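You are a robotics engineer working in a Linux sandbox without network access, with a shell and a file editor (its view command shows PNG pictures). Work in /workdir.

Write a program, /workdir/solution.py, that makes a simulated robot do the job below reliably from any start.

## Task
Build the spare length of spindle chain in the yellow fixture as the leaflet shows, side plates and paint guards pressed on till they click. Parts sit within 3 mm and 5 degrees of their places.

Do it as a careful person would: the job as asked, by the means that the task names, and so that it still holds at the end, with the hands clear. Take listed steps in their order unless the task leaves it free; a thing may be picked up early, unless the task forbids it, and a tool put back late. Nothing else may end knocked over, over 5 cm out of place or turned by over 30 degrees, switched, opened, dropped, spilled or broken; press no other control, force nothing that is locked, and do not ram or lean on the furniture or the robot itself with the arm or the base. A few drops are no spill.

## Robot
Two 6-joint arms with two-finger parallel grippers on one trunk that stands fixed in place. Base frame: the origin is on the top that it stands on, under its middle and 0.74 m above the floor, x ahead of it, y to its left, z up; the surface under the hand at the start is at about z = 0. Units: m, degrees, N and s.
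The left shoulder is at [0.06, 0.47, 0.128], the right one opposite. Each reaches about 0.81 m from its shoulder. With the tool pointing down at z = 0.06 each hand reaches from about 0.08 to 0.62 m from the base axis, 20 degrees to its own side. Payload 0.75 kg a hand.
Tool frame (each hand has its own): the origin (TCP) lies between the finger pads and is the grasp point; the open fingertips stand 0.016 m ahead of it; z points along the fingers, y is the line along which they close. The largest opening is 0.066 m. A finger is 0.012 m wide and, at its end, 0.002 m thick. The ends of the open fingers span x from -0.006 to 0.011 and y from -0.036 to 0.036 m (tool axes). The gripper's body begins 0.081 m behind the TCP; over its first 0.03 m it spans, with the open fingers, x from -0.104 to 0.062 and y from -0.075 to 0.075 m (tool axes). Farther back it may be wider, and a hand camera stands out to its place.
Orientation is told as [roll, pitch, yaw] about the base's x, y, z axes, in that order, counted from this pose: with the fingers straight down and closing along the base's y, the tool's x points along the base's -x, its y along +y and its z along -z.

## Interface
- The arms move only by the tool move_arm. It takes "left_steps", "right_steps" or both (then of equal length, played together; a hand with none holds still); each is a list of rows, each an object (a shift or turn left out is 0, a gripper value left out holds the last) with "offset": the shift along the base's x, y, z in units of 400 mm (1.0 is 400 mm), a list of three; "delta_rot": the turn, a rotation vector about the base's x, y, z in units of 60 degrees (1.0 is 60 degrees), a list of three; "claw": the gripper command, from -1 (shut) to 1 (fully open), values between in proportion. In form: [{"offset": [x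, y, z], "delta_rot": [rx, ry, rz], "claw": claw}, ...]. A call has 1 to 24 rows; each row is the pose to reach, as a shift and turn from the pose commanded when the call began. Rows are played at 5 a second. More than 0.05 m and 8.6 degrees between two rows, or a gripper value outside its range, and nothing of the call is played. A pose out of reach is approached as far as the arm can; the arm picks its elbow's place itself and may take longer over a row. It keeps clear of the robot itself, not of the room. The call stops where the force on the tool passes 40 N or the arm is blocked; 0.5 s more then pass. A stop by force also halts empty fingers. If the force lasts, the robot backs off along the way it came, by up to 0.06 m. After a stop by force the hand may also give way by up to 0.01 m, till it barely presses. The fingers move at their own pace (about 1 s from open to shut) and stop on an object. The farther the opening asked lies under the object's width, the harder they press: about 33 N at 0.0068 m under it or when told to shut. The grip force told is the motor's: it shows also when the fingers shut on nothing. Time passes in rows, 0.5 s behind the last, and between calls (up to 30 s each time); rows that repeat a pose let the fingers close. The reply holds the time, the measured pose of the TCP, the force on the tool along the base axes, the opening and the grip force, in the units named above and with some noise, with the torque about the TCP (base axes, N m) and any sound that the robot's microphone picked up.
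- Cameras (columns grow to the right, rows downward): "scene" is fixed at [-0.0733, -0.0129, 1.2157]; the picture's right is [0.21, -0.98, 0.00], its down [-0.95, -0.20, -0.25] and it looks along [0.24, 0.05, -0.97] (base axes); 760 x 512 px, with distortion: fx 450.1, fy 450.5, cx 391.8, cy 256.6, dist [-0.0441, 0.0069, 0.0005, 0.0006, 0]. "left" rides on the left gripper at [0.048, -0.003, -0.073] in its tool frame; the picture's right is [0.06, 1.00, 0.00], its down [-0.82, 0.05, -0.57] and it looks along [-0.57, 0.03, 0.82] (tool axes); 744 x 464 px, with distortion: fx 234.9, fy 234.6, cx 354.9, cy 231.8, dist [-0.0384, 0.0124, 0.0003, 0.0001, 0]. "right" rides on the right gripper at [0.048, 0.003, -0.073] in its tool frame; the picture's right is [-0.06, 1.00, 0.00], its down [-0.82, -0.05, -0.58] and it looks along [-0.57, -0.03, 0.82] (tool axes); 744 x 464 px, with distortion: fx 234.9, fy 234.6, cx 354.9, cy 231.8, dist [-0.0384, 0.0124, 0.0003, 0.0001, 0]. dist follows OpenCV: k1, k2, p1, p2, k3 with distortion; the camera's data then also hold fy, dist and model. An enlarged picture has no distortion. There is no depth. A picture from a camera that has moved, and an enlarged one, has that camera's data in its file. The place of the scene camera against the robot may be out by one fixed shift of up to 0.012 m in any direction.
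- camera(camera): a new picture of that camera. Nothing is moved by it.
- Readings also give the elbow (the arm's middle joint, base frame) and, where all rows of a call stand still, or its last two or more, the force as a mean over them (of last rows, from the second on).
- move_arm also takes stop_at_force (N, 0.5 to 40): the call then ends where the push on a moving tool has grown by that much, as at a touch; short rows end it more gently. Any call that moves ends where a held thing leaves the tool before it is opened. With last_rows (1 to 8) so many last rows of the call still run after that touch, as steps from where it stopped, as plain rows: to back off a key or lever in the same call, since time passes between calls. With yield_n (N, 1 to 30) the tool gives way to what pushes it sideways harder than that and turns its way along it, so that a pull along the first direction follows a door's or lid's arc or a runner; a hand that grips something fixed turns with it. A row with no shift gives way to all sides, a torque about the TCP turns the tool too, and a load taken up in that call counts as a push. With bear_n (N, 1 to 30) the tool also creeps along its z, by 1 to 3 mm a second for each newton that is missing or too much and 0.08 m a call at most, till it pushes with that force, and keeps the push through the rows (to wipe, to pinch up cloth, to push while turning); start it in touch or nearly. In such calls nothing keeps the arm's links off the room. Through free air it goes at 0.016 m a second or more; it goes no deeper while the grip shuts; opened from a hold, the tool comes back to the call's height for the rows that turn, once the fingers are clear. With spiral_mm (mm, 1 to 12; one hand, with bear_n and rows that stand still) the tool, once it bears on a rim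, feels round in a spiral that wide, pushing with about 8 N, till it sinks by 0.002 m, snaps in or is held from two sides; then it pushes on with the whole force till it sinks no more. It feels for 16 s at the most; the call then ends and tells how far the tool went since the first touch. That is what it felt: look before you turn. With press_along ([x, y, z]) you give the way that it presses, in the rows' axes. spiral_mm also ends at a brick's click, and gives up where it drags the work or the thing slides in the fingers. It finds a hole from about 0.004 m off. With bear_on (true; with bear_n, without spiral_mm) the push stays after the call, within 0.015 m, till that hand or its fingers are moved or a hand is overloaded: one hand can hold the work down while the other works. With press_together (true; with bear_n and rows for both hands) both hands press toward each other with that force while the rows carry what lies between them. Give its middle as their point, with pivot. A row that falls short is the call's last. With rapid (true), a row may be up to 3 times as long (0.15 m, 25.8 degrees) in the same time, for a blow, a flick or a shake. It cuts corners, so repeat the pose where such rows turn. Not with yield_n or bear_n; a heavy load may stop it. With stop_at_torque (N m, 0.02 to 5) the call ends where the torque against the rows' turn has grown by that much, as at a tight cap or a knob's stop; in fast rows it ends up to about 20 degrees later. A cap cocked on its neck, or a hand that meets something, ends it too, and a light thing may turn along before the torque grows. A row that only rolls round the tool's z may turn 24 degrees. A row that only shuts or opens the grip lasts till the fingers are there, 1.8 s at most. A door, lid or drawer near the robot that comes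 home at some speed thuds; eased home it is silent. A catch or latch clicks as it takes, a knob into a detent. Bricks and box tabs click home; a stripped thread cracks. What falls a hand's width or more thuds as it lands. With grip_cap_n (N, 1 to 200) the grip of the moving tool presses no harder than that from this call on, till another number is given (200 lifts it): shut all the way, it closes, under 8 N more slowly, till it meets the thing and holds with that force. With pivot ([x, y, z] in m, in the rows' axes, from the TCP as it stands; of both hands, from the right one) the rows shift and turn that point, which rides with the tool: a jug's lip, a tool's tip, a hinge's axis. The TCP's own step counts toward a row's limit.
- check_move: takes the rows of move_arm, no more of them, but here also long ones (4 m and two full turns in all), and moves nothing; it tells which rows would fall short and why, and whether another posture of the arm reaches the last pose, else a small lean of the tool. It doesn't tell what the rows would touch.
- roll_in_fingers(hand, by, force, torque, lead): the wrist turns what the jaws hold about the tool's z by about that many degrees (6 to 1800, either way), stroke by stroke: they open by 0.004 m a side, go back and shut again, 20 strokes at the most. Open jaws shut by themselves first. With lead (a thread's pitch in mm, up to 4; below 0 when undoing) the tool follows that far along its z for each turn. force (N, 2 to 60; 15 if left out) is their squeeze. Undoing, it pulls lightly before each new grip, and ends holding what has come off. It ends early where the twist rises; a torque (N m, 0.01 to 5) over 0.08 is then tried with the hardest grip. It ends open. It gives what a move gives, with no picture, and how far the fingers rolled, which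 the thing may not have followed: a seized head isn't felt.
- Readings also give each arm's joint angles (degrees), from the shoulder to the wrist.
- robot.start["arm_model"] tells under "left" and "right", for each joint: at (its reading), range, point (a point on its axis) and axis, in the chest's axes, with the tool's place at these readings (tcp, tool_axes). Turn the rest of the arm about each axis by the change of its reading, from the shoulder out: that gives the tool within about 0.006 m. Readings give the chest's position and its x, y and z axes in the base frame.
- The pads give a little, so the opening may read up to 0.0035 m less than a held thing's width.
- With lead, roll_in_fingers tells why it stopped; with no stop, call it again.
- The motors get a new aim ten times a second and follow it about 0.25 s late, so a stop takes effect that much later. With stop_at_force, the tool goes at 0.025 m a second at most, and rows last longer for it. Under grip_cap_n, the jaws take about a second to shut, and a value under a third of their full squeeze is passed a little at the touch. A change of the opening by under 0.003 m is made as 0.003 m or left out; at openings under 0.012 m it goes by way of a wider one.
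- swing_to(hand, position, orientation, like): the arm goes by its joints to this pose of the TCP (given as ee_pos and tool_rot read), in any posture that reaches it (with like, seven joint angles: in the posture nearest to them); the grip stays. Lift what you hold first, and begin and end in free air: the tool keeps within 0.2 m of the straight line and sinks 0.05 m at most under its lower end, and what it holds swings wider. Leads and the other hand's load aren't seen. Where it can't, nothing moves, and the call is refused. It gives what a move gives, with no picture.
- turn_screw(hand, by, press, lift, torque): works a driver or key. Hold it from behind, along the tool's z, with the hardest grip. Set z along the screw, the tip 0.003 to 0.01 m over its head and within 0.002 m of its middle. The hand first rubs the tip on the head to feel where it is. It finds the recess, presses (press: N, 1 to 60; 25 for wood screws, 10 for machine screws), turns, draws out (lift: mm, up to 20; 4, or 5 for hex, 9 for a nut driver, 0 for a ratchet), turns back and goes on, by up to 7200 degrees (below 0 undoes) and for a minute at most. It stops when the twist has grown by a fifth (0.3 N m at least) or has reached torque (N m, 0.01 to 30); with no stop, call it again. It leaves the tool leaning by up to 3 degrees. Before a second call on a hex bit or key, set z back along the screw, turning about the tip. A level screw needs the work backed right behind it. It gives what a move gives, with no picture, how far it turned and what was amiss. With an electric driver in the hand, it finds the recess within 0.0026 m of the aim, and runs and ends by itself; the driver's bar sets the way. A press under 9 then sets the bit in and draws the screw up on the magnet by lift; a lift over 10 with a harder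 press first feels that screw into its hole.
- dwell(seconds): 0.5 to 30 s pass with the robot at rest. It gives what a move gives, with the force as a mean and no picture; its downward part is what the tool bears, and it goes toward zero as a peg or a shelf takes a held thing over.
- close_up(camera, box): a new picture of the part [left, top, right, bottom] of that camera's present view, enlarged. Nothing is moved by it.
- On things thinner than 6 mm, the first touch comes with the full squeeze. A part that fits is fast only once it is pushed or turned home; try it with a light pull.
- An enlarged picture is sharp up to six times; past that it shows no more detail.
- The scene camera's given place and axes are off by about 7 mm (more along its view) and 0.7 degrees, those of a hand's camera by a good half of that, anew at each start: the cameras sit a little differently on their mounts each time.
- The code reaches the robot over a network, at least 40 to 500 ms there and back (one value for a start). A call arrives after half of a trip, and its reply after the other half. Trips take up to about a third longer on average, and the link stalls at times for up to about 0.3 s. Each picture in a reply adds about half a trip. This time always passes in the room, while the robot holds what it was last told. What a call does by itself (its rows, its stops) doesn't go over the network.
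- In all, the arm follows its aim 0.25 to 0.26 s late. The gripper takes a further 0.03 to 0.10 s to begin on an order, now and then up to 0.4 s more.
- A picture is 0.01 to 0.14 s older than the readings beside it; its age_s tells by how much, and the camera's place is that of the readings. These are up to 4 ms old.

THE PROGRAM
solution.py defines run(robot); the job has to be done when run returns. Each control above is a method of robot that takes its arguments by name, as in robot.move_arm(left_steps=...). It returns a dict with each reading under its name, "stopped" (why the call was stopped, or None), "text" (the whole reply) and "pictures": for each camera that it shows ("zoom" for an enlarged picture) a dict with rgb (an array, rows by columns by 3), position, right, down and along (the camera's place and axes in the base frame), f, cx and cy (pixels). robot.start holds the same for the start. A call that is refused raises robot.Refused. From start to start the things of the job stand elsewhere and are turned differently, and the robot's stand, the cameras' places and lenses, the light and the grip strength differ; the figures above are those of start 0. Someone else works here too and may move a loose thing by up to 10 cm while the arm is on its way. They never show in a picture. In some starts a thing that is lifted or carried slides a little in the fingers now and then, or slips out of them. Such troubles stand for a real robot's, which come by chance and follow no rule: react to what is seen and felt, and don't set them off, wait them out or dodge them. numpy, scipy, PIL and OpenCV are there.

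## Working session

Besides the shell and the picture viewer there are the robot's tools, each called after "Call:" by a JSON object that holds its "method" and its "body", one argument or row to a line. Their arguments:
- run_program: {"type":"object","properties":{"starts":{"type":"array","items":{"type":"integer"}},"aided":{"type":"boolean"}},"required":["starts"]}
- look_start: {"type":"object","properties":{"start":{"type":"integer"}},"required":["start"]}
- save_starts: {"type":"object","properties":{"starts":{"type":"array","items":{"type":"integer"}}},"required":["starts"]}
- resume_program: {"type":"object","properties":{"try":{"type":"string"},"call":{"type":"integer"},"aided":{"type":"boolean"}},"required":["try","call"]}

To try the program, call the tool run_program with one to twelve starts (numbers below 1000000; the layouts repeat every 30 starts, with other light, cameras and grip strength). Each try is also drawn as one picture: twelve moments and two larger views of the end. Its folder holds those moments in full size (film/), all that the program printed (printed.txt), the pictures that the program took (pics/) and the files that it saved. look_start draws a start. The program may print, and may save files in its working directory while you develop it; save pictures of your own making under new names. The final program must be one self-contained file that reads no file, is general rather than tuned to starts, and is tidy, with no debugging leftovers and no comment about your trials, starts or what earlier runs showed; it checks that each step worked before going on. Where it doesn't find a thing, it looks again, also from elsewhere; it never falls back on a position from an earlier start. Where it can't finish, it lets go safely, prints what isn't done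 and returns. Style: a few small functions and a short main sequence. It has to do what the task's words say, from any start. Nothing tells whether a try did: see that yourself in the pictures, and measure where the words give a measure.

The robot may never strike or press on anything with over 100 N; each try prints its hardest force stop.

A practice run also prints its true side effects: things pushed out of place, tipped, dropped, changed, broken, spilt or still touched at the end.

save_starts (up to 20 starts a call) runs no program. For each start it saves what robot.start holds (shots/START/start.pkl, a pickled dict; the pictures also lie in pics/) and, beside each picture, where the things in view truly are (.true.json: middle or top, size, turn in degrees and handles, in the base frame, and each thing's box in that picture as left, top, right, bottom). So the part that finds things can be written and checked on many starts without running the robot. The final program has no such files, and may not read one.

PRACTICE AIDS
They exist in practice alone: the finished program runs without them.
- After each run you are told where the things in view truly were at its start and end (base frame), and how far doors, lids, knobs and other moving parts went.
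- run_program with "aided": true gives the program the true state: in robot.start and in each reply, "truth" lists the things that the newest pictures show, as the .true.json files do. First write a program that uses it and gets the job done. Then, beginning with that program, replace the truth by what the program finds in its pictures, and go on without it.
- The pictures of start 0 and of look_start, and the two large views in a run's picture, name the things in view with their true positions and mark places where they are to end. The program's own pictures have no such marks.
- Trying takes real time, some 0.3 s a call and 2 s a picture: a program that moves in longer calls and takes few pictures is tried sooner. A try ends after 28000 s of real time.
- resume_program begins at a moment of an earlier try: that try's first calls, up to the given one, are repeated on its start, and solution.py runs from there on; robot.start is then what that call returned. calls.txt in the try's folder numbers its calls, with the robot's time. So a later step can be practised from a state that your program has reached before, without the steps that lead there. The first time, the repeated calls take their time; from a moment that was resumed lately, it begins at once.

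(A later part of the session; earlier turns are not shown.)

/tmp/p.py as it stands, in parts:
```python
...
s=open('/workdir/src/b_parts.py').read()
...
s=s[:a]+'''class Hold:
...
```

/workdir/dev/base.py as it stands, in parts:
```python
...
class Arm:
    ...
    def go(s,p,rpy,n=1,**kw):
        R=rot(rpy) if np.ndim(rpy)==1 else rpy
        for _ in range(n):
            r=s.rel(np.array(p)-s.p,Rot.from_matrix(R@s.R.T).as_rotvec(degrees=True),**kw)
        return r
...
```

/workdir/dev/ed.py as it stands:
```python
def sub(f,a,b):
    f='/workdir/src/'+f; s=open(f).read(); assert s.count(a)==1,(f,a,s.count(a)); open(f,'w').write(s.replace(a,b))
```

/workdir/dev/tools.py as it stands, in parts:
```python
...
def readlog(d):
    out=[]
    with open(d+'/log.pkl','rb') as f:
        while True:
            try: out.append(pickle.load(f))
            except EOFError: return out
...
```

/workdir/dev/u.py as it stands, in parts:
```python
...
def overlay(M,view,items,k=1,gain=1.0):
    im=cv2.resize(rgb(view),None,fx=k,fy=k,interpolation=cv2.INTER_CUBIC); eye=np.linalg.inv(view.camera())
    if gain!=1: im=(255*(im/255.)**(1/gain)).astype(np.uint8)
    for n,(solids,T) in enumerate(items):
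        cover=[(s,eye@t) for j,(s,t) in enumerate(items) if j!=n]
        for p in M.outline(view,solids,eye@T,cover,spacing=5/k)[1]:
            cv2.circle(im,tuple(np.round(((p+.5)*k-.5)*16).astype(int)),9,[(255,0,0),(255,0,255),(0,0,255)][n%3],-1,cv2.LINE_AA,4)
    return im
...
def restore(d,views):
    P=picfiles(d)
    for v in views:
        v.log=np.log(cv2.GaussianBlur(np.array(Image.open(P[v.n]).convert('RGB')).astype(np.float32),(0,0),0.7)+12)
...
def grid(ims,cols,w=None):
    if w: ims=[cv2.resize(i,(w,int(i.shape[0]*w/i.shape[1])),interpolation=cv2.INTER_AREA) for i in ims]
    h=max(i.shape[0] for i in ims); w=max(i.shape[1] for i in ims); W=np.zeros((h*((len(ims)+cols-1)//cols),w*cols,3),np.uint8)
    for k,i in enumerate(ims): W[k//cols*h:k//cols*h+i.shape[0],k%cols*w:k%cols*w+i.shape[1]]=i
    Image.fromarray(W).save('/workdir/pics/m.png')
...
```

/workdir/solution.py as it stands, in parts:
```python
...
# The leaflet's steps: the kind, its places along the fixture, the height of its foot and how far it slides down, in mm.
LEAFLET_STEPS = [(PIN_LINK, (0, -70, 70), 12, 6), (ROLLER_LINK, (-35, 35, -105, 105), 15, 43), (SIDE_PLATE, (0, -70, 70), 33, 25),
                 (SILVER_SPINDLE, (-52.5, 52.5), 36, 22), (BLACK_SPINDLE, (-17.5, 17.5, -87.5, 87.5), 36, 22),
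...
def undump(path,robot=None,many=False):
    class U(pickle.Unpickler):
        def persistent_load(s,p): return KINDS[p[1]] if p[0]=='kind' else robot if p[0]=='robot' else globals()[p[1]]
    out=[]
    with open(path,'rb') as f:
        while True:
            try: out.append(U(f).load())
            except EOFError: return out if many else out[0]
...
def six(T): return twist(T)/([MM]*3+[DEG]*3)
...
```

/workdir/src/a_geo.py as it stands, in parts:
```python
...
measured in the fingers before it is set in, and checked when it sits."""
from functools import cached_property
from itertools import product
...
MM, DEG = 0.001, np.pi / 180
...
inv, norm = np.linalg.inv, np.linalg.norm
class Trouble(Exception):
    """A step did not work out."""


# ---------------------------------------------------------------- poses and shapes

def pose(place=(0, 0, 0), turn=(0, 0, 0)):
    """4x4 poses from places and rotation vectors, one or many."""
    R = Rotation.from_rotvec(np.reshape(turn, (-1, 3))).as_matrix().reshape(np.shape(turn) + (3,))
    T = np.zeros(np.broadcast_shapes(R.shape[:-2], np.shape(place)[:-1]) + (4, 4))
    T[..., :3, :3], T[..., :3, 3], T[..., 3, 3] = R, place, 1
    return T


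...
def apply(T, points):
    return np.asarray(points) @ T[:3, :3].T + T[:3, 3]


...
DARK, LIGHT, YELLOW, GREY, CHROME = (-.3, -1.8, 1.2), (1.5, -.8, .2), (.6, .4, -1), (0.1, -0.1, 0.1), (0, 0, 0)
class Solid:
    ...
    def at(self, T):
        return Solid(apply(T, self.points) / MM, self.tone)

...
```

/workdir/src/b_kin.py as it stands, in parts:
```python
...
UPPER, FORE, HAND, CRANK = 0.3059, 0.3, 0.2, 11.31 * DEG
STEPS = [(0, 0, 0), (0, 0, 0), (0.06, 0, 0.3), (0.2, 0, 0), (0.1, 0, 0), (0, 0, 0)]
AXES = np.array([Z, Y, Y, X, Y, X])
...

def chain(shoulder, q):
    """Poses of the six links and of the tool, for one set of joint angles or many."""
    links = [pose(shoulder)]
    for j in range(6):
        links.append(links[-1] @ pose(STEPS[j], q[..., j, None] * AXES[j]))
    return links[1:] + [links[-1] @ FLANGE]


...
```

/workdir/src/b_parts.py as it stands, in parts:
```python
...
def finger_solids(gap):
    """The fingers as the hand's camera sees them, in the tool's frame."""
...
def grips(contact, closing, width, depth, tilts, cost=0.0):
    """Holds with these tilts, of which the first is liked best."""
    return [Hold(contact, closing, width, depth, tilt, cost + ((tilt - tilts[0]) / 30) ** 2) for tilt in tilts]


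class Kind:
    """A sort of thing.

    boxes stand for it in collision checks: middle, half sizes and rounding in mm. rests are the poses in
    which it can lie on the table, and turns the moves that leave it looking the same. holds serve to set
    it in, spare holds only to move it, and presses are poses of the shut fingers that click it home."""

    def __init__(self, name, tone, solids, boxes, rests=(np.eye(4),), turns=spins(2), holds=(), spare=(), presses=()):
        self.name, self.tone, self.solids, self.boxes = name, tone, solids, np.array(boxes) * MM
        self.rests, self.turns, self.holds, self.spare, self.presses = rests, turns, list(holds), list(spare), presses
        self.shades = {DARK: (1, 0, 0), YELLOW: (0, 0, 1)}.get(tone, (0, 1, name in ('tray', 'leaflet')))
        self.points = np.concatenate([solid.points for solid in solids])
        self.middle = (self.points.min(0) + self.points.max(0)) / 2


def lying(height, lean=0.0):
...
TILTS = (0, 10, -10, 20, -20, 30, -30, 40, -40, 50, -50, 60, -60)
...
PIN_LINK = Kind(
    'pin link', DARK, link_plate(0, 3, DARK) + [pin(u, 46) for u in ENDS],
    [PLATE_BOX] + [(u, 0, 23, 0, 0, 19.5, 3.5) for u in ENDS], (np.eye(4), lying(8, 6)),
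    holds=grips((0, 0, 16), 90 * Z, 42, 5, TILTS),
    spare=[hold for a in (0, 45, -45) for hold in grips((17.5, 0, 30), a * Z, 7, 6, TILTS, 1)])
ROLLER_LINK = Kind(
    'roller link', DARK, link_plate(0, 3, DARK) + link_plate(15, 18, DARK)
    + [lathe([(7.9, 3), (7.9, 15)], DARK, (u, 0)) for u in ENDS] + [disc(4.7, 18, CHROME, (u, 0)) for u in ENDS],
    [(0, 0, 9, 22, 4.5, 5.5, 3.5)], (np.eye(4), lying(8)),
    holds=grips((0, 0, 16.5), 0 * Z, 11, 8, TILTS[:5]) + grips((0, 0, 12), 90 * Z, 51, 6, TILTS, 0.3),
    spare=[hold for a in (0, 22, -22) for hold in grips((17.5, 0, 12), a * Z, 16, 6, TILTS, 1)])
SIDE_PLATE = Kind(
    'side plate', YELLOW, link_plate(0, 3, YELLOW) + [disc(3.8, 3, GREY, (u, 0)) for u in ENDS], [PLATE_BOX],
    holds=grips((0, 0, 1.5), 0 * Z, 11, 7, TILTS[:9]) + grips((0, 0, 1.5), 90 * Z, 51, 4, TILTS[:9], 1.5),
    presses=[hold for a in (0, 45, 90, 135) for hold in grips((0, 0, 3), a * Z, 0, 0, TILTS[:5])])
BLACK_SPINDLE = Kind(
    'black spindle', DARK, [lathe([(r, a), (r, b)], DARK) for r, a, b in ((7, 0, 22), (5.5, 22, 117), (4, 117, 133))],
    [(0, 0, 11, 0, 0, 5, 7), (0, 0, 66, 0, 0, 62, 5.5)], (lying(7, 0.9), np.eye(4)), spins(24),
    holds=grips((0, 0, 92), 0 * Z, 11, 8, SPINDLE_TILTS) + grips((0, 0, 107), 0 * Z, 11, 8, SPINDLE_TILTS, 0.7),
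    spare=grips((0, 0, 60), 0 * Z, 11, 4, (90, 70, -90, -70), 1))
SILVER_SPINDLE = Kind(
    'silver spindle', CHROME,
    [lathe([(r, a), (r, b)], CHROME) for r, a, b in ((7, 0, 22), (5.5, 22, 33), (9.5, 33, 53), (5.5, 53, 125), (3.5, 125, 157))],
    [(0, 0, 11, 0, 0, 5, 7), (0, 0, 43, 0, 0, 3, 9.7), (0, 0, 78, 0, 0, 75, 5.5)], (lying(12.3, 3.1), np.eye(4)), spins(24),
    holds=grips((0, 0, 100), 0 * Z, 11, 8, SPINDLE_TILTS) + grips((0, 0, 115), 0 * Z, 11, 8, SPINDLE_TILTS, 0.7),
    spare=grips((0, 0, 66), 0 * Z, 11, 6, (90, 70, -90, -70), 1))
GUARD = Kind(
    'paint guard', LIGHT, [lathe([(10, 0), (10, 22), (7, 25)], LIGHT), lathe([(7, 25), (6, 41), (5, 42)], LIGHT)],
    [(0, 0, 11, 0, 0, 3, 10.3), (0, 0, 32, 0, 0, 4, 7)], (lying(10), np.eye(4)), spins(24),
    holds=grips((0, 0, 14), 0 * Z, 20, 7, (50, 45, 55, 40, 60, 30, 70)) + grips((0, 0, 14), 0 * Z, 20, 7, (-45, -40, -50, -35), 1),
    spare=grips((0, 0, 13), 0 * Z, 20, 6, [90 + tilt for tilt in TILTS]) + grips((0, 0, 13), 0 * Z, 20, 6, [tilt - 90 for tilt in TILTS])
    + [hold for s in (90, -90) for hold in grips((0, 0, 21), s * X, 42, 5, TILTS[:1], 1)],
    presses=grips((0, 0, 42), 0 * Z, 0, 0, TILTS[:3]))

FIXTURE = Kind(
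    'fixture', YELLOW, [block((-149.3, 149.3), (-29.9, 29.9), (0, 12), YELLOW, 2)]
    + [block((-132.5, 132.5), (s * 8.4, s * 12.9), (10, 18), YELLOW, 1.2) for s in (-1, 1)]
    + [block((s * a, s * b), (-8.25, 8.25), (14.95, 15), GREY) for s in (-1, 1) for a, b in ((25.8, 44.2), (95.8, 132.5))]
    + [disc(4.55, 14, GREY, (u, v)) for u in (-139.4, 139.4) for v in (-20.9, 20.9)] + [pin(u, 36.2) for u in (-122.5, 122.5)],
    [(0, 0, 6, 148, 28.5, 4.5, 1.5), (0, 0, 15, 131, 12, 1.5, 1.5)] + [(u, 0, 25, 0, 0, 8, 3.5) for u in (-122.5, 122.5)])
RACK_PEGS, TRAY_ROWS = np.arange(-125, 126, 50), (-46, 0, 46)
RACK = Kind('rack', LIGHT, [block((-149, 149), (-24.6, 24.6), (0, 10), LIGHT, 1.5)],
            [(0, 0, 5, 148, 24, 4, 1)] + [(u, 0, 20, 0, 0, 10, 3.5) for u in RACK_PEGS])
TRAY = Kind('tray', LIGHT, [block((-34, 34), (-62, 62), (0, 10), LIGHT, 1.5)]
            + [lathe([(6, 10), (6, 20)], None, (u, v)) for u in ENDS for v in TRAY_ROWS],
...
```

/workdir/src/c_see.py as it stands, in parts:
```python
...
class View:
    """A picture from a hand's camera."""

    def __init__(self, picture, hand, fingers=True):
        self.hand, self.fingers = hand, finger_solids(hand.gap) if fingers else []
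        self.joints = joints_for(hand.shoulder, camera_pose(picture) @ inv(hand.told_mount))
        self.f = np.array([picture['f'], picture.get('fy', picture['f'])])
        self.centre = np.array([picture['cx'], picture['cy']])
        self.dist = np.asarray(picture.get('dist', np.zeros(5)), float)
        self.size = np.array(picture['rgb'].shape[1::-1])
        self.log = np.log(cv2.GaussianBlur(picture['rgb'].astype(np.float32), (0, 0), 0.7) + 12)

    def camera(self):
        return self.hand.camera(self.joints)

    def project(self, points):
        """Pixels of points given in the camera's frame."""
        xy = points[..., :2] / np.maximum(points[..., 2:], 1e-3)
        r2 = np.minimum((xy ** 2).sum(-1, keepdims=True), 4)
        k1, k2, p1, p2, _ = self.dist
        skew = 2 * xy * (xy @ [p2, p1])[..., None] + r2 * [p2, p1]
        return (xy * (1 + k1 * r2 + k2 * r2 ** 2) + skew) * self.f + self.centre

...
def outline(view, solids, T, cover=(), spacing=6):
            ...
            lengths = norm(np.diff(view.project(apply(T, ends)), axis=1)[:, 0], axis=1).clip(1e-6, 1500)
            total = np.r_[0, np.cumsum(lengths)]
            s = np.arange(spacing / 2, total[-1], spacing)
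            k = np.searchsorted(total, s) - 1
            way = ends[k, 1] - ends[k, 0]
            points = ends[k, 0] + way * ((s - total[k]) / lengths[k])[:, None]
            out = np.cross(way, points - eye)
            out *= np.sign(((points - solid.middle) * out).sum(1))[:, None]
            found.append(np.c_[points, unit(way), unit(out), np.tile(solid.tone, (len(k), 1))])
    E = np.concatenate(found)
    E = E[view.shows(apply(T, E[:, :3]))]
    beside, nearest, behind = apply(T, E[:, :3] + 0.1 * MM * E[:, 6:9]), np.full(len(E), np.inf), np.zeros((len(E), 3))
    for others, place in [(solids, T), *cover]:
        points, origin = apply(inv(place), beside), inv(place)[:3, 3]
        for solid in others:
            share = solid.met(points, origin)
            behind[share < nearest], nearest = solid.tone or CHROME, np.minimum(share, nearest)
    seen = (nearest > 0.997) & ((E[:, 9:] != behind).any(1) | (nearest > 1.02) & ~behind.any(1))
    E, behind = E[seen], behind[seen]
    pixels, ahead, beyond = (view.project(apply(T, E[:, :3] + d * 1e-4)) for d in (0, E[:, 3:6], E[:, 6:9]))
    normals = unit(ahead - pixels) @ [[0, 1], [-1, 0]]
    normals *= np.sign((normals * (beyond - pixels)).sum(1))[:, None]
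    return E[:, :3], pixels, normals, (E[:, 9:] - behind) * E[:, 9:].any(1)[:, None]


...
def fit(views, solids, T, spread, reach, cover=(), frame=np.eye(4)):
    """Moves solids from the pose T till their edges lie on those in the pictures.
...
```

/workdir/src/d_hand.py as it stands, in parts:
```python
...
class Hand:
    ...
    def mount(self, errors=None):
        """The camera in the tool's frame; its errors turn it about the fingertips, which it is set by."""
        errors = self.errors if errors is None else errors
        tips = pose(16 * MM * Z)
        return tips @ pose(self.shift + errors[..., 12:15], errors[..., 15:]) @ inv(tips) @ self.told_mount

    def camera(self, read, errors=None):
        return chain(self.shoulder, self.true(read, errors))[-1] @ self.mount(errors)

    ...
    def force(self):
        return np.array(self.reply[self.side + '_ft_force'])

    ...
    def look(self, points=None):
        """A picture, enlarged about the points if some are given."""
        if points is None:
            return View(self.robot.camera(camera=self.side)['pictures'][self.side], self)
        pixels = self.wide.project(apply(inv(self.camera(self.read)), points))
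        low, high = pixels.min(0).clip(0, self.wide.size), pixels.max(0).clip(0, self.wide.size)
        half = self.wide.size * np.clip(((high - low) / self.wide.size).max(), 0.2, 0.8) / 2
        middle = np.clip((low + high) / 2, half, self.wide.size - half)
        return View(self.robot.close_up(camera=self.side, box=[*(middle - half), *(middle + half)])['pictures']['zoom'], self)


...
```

View /workdir/pics/m.png

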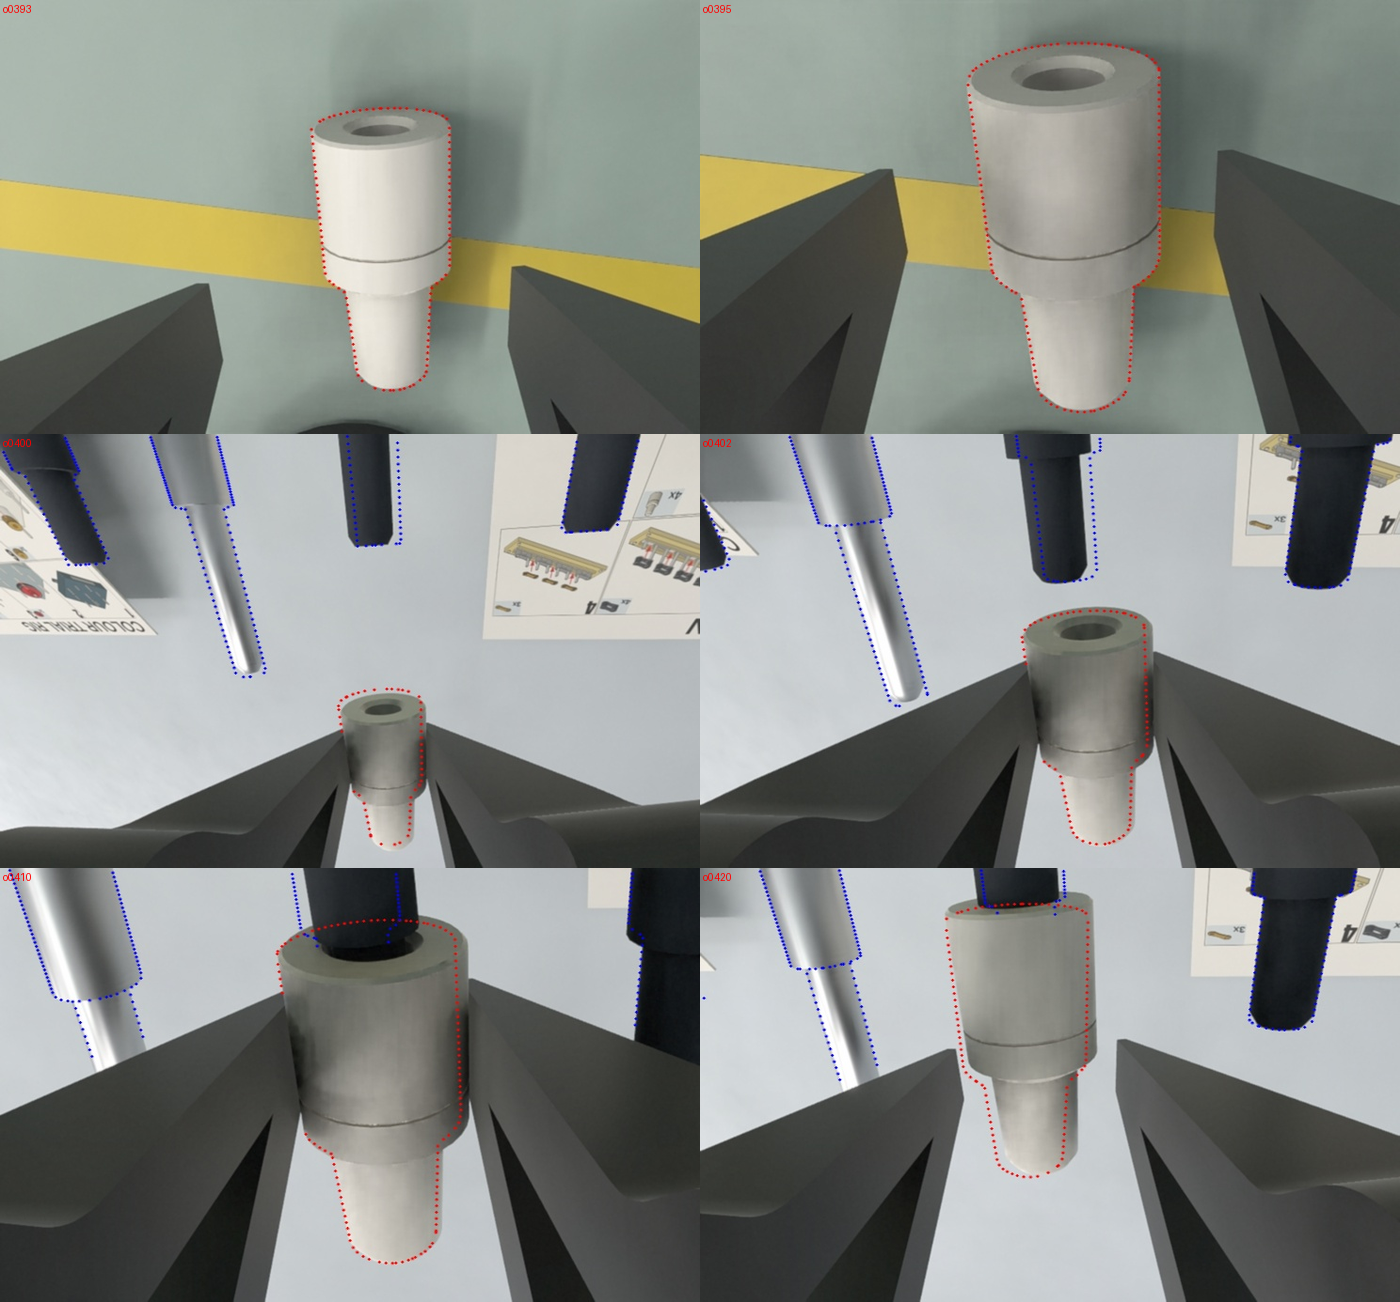

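```bash
cd /workdir && cat > dev/t34.py <<'E'
import sys,re,collections,numpy as np
np.set_printoptions(precision=2,suppress=True,linewidth=200)
D=collections.defaultdict(list)
for f in sys.argv[1:]:
    kind=None
    for l in open(f):
        m=re.search(r'PLAN (\w+ \w+)',l)
        if m: kind=m.group(1)
        m=re.search(r' take \w+ \w+ ([\d.]+)',l)
        if m: D[kind,'take'].append([float(m.group(1))])
        m=re.search(r' measure ([\d.]+) ([\d.]+)',l)
        if m: D[kind,'measure'].append([float(m.group(1)),float(m.group(2))])
        m=re.search(r' placed ([\d.]+) ([\d.]+) off=\[(.*?)\]',l)
        if m: D[kind,'placed'].append([float(m.group(1)),float(m.group(2))]+[float(x) for x in m.group(3).split()])
for k,v in sorted(D.items()): v=np.array(v); print(k,len(v),'min',v.min(0),'med',np.median(v,0)[:2],'max',v.max(0))
E
python3 dev/t34.py runs/016_start{2,12,9}/notes.txt; python3 - <<'E'
import sys; sys.path[:0]=['/workdir/dev']
from tools import readlog
import collections
for n in (2,12,9):
    c=collections.Counter()
    for e in readlog(f'/workdir/runs/016_start{n}'):
        for l in e[3].get('text','').split('\n'):
            if l and not l.startswith(('left_','right_','chest','time','left ','right ','the ')): c[l[:70]]+=1
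        if e[3].get('stopped'): c['STOP '+e[3]['stopped']]+=1
    print(n,c.most_common(8))
print(readlog('/workdir/runs/016_start12')[412][3].keys())
E
```

```text
('black spindle', 'measure') 43 min [0.41 0.49] med [0.79 0.61] max [0.9  0.68]
('black spindle', 'placed') 10 min [ 0.49  0.75 -0.4  -1.   -1.4  -0.6  -1.   -0.4 ] med [0.61 0.81] max [ 0.68  0.86  1.1   0.2  -0.1   0.5  -0.    0.1 ]
('black spindle', 'take') 22 min [0.69] med [0.79] max [0.85]
('paint guard', 'measure') 27 min [0.1  0.24] med [0.17 0.48] max [0.2 0.7]
('paint guard', 'placed') 2 min [ 0.6  0.1 -2.5 -3.2  0.7 -0.9 -0.2 -0.6] med [0.61 0.13] max [ 0.62  0.16  0.7  -1.4   2.3   2.8   0.9  -0.  ]
('paint guard', 'take') 6 min [0.38] med [0.53] max [0.62]
('pin link', 'measure') 32 min [0.33 0.58] med [0.49 0.73] max [0.75 0.86]
('pin link', 'placed') 9 min [ 0.64  0.58 -0.4  -0.4   0.9  -0.8  -0.4  -0.9 ] med [0.69 0.64] max [0.83 0.73 0.5  0.5  1.6  0.7  0.2  0.3 ]
('pin link', 'take') 18 min [0.56] med [0.63] max [0.67]
('roller link', 'measure') 37 min [0.49 0.53] med [0.64 0.7 ] max [0.77 0.82]
('roller link', 'placed') 12 min [ 0.61  0.56 -0.8  -1.1  -0.3  -3.8  -0.9  -0.6 ] med [0.65 0.61] max [0.71 0.67 0.4  1.   1.   2.6  1.   0.1 ]
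('roller link', 'take') 24 min [0.55] med [0.61] max [0.7]
('side plate', 'measure') 33 min [0.   0.47] med [0.58 0.56] max [0.92 0.7 ]
('side plate', 'placed') 12 min [ 0.46  0.55 -0.   -0.5  -0.8  -0.6   0.   -0.7 ] med [0.54 0.64] max [0.64 0.74 1.   0.4  0.5  0.2  1.3  0.4 ]
('side plate', 'take') 18 min [0.55] med [0.64] max [0.72]
('silver spindle', 'measure') 18 min [0.5  0.65] med [0.64 0.71] max [0.68 0.77]
('silver spindle', 'placed') 6 min [ 0.67  0.51 -1.1  -0.8  -0.6  -0.5  -1.5  -0.2 ] med [0.7  0.57] max [ 0.76  0.61  0.9   0.1   1.5   0.1  -0.6   0.2 ]
('silver spindle', 'take') 12 min [0.39] med [0.52] max [0.58]
2 [('taken', 10), ('heard: snap', 4), ('1.37 times; it has an f, cx and cy of its own', 4), ('2.66 times; it has an f, cx and cy of its own', 4), ('2.33 times; it has an f, cx and cy of its own', 3), ('2.38 times; it has an f, cx and cy of its own', 3), ('stopped in row 3 (left hand): it sank and bears again, or is held from', 3), ('STOP stopped in row 3 (left hand): it sank and bears again, or is held from two sides; the commanded pose is now the measured one', 3)]
12 [('taken', 10), ('1.61 times; it has an f, cx and cy of its own', 5), ('2.38 times; it has an f, cx and cy of its own', 4), ('heard: snap', 4), ('3.31 times; it has an f, cx and cy of its own', 3), ('4.90 times; it has an f, cx and cy of its own', 2), ('4.93 times; it has an f, cx and cy of its own', 2), ('3.25 times; it has an f, cx and cy of its own', 2)]
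9 [('taken', 10), ('2.11 times; it has an f, cx and cy of its own', 3), ('2.23 times; it has an f, cx and cy of its own', 3), ('1.78 times; it has an f, cx and cy of its own', 3), ('2.90 times; it has an f, cx and cy of its own', 2), ('2.03 times; it has an f, cx and cy of its own', 2), ('2.26 times; it has an f, cx and cy of its own', 2), ('1.79 times; it has an f, cx and cy of its own', 2)]
dict_keys(['stopped', 'text', 'time', 'left_ee_pos', 'left_tool_rot', 'left_ft_force', 'left_mean force', 'left_ft_torque', 'left_finger_gap', 'left_gripper_force', 'left_joint angles', 'left_elbow', 'right_ee_pos', 'right_tool_rot', 'right_ft_force', 'right_mean force', 'right_ft_torque', 'right_finger_gap', 'right_gripper_force', 'right_joint angles', 'right_elbow', "right joints allow a turn about the tool's z of", 'chest position', 'chest axes', 'heard', 'pictures'])
```

```bash
cd /workdir && cp -r src /workdir/dev/src_before_rewrite && python3 - <<'E'
import sys; sys.path.insert(0,'dev')
from ed import sub
from tools import readlog
print(repr(readlog('/workdir/runs/016_start12')[412][3]['heard']))
sub('a_geo.py','from functools import','from collections import namedtuple\nfrom functools import')
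sub('a_geo.py','''    """A step did not work out."""
''','''    """A step did not work out."""


class Lost(Trouble):
    """A part is not where it was thought to be."""
''')
# kin
sub('b_kin.py','''

def chain(''','''# The torque with which each joint pulls toward its aim, per radian.
STIFFNESS = np.array([43, 265, 227, 10.4, 37.1, 10.4])


def chain(''')
open('src/b_kin.py','a').write('''

def bend(q, push):
    """How far past q the joints must aim for the fingertips to push down with this force."""
    links = chain(np.zeros(3), q)
    tips = links[-1] @ [0, 0, 16 * MM, 1]
    torque = [(np.cross((tips - link[..., 3])[..., :3], -Z) * (link[..., :3, :3] @ axis)).sum(-1) for link, axis in zip(links, AXES)]
    return np.stack(torque, -1) * np.reshape(push, (-1, 1)) / STIFFNESS
''')
# parts
sub('b_parts.py','''    it in, spare holds only to move it, and presses are poses of the shut fingers that click it home."""
''','''    it in, spare holds only to move it, and presses are poses of the shut fingers that click it home.
    rise is how far above a hold the fingers are clear of it."""
''')
sub('b_parts.py','''        self.middle = (self.points.min(0) + self.points.max(0)) / 2
''','''        self.middle = (self.points.min(0) + self.points.max(0)) / 2
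        self.rise = 0.07 if self.points[:, 2].max() > 0.1 else 0.045
''')
sub('b_parts.py','''grips((0, 0, 1.5), 90 * Z, 51, 4, TILTS[:9], 1.5),
''','''grips((0, 0, 1.5), 90 * Z, 51, 4, TILTS[:9], 1.5)
    + grips((0, 0, 1.5), 0 * Z, 11, 0.7, TILTS[:1], 2) + grips((0, 0, 1.5), 90 * Z, 51, 0.7, TILTS[:1], 2.5),
''')
sub('b_parts.py','''    presses=grips((0, 0, 42), 0 * Z, 0, 0, TILTS[:3]))
''','''    presses=grips((0, 0, 42), 0 * Z, 0, 0, TILTS[:3]))
SPINDLES = (BLACK_SPINDLE, SILVER_SPINDLE)

# A step of the leaflet, in mm: the places along the fixture, the height of the part's foot there, how far
# it slides down, how closely it must be aimed, and how high it may stay when let go.
Step = namedtuple('Step', 'kind places height entry aim proud')
BLACK_PLACES = (-17.5, 17.5, -87.5, 87.5)
STEPS_OF_LEAFLET = [Step(PIN_LINK, (0, -70, 70), 12, 6, 0.45, 2.3), Step(ROLLER_LINK, (-35, 35, -105, 105), 15, 43, 0.7, 4),
                    Step(SIDE_PLATE, (0, -70, 70), 33, 25, 0.7, 5), Step(SILVER_SPINDLE, (-52.5, 52.5), 36, 22, 0.8, 5),
                    Step(BLACK_SPINDLE, BLACK_PLACES, 36, 22, 0.8, 5), Step(GUARD, BLACK_PLACES, 154, 15, 1.0, 6)]
NEEDED = {step.kind: len(step.places) for step in STEPS_OF_LEAFLET}
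'''.replace('STEPS_OF_LEAFLET','LEAFLET_STEPS'))
sub('b_kin.py','STEPS = [(0, 0, 0)','OFFSETS = [(0, 0, 0)')
sub('b_kin.py','pose(STEPS[j]','pose(OFFSETS[j]')
# seeing: shaded light parts in close-ups
sub('c_see.py','''    """A picture from a hand's camera."""

    def __init__(self, picture, hand, fingers=True):
        self.hand, self.fingers = hand, finger_solids(hand.gap) if fingers else []
''','''    """A picture from a hand's camera."""

    def __init__(self, picture, hand, close=False):
        self.hand, self.fingers, self.close = hand, finger_solids(hand.gap), close
''')
sub('c_see.py','''    def project(self''','''    def tone(self, solid):
        """A solid's tone; close to the hand, which shades them, light things may look like anything."""
        return CHROME if solid.tone is None or self.close and solid.tone is LIGHT else solid.tone

    def project(self''')
sub('c_see.py','np.tile(solid.tone, (len(k), 1))','np.tile(view.tone(solid), (len(k), 1))')
sub('c_see.py','solid.tone or CHROME, np.minimum','view.tone(solid), np.minimum')
sub('d_hand.py',"['pictures']['zoom'], self)","['pictures']['zoom'], self, True)")
E
cat > dev/t35.py <<'E'
import sys; sys.path[:0]=['/workdir','/workdir/dev']
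from u import *
import solution as M
from solution import *
ims=[]
for n in (12,2):
    d=f'/workdir/runs/016_start{n}'; V=undump(d+'/views.pkl',many=True)
    V=[(v,it) for v,it in V if len(it)==2 and it[0][0] is not None and len(it[0][0])==2]
    restore(d,[v for v,_ in V])
    cs=sorted(int(f.split('cell')[-1][:-4]) for f in glob.glob(d+'/cell*.pkl'))
    for v,it in V:
        v.close=True
        cell=undump(d+'/cell%d.pkl'%max(c for c in cs if c<v.n)); solids=FIXTURE.solids+[s.at(t.seat) for t in cell.things if t.seat is not None for s in t.kind.solids]
        part,fx=it[0][1],it[1][1]; u=min(BLACK_PLACES,key=lambda u:abs(u*MM-(inv(fx)@part)[0,3])); seat=pose((u*MM,0,.154)); reach=np.array([5,3,1.5,1])*MM
        tool=v.camera()@inv(v.hand.mount())
        p2,s1,_=fit([v],GUARD.solids,part,np.array([2*MM,1*MM,2*MM,.03,.06,.03]),reach,[(solids,fx)],inv(part)@tool)
        f2,s2,_=fit([v],solids,fx,[2*MM]*3+[.01]*3,reach,[(GUARD.solids,p2)],seat)
        S=f2@pose((u*MM,0,.036))
        S2,s3,_=fit([v],BLACK_SPINDLE.solids,S,[1.5*MM,1.5*MM,.5*MM,.01,.01,1e-4],reach,[(GUARD.solids,p2)],pose(.118*Z))
        g=S2@pose(.118*Z); ax=np.eye(4); ax[:3,:3]=(f2@seat)[:3,:3]
        print(v.n,'%.2f %.2f %.2f'%(s1,s2,s3),'inhand',apply(inv(tool)@p2,[0,0,0])*1e3,'lean',six(inv(f2@seat)@g)[:3],'top in read',(apply(inv(cell.fixture.pose@seat),g[:3,3]))*1e3,'off',apply(inv(g),p2[:3,3])*1e3)
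        ims.append(overlay(M,v,[(GUARD.solids,p2),(BLACK_SPINDLE.solids,S2)],1,1.4))
grid([ims[k] for k in (0,1,2,4,6,7,9,14,16)],3,560)
E
rm -f pics/m.png; python3 src/build.py - && python3 dev/t35.py
```

```text
'snap'
1123 lines
400 0.65 0.59 0.83 inhand [14.7  -0.04  8.62] lean [-1.34  0.48 -0.01] top in read [ 0.73  2.1  -1.27] off [-0.49 -0.94 46.67]
402 0.61 0.51 0.78 inhand [14.74 -0.01  8.38] lean [-1.22  0.95 -0.01] top in read [ 0.46  2.33 -1.56] off [ 3.73  0.75 23.01]
410 0.53 0.50 0.68 inhand [14.85  0.05  8.03] lean [2.52 2.16 0.05] top in read [ 3.13  2.71 -1.1 ] off [0.96 1.31 0.19]
416 0.41 0.56 0.74 inhand [11.95 -0.51  8.53] lean [ 4.32  0.88 -0.  ] top in read [ 4.22  0.77 -0.57] off [ 0.4  -0.05 -1.81]
420 0.61 0.63 0.93 inhand [30.71 -0.33  8.18] lean [-0.66  0.67  0.  ] top in read [ 0.95  2.17 -1.44] off [ 0.33  0.98 -0.7 ]
411 0.61 0.57 0.74 inhand [11.46 -0.06 17.69] lean [ 0.04  0.04 -0.26] top in read [ 0.89  3.17 -1.95] off [-0.83 -3.75 45.09]
413 0.55 0.71 0.84 inhand [11.4   0.05 17.79] lean [ 0.   -0.27 -0.14] top in read [ 0.64  1.87 -1.92] off [ 2.76  0.66 21.37]
420 0.50 0.61 0.80 inhand [11.62 -0.05 17.48] lean [ 0.26 -0.88  0.27] top in read [ 1.11  0.66 -2.  ] off [ 1.32 -2.06 15.69]
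422 0.52 0.50 0.80 inhand [11.64 -0.11 17.4 ] lean [-3.33 -0.3   0.1 ] top in read [-3.16 -0.22 -1.64] off [ 1.   -1.14 15.71]
426 0.55 0.69 0.82 inhand [11.74 -0.05 17.19] lean [-0.06 -0.5  -0.16] top in read [ 0.24  1.34 -1.71] off [ 1.54 -2.29 19.61]
431 0.48 0.57 0.87 inhand [11.76 -0.13 17.19] lean [ 1.75 -0.05  0.03] top in read [ 1.75  1.35 -1.51] off [ 0.11 -0.53  0.91]
437 0.25 0.27 0.26 inhand [12.39  0.79 14.75] lean [0.08 0.15 0.01] top in read [ 0.32  2.81 -2.27] off [  6.77 -11.96  -4.48]
441 0.55 0.64 0.92 inhand [22.44 -0.07 18.26] lean [-0.12 -0.05 -0.  ] top in read [-0.22  2.26 -1.36] off [ 0.03  0.75 -0.71]
451 0.58 0.59 0.66 inhand [13.17  0.07 12.75] lean [-0.1  -1.34 -0.18] top in read [-0.06 -2.55 -2.51] off [ 0.87 -0.55 45.32]
453 0.56 0.61 0.81 inhand [13.31  0.06 12.43] lean [-0.01 -1.72 -0.23] top in read [-0.29 -3.06 -2.07] off [ 1.41  1.19 17.86]
456 0.50 0.45 0.67 inhand [13.24  0.09 12.37] lean [-2.85 -1.08 -0.19] top in read [-3.11 -3.03 -2.32] off [ 3.49  2.5  15.45]
458 0.30 0.51 0.28 inhand [11.28 -0.43 14.92] lean [-1.25 -0.28  0.02] top in read [-1.27 -2.45 -1.8 ] off [-0.49 -4.13 16.83]
462 0.31 0.58 0.82 inhand [ 9.01 -0.75 17.44] lean [ 0.11 -1.85 -0.25] top in read [ 0.23 -3.09 -2.22] off [ 1.72 -1.79 22.73]
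469 0.31 0.50 0.32 inhand [ 9.1  -0.32 17.51] lean [-0.07  1.06  0.79] top in read [ 0.   -0.88 -1.18] off [-0.59 -1.1  17.6 ]
471 0.29 0.53 0.29 inhand [ 9.82 -0.49 16.21] lean [-0.26  1.65  0.52] top in read [-0.51 -0.06 -1.51] off [-1.35 -2.58 17.53]
475 0.27 0.46 0.76 inhand [ 8.84 -0.74 17.52] lean [ 0.16 -0.76  0.03] top in read [ 0.6  -1.79 -2.17] off [ 0.4  -0.11 18.8 ]
482 0.27 0.43 0.26 inhand [ 9.88 -0.52 16.62] lean [0.5  1.4  0.42] top in read [ 1.12 -0.91 -1.26] off [-2.29 -0.06 17.02]
484 0.26 0.43 0.30 inhand [ 8.75 -0.66 17.86] lean [0.24 0.18 0.52] top in read [ 0.73 -1.01 -1.51] off [-3.66 -2.8  18.16]
488 0.28 0.67 0.77 inhand [ 8.77 -0.66 18.3 ] lean [ 0.04  0.47 -0.1 ] top in read [ 0.52 -0.63 -1.86] off [ 1.63  0.35 18.65]
495 0.32 0.51 0.71 inhand [ 8.71 -0.37 18.56] lean [-2.86 -0.14 -0.31] top in read [-2.5  -1.39 -2.17] off [ 1.83 -0.33 18.59]
497 0.28 0.44 0.25 inhand [ 9.09 -0.59 17.64] lean [0.3  0.82 0.65] top in read [ 0.5  -0.6  -1.12] off [-3.13 -3.25 17.59]
501 0.32 0.65 0.82 inhand [ 8.92  0.11 18.3 ] lean [ 0.04 -0.26 -0.17] top in read [ 0.4  -1.08 -1.9 ] off [ 2.34 -0.14 18.45]
508 0.33 0.48 0.75 inhand [ 8.87  0.23 18.36] lean [-1.77 -0.14 -0.42] top in read [-1.38 -1.9  -2.28] off [ 2.45  0.19 18.23]
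510 0.34 0.47 0.71 inhand [ 9.03  0.27 18.13] lean [-2.68 -1.47 -0.21] top in read [-2.46 -3.   -2.07] off [ 2.31 -0.93 18.24]
```

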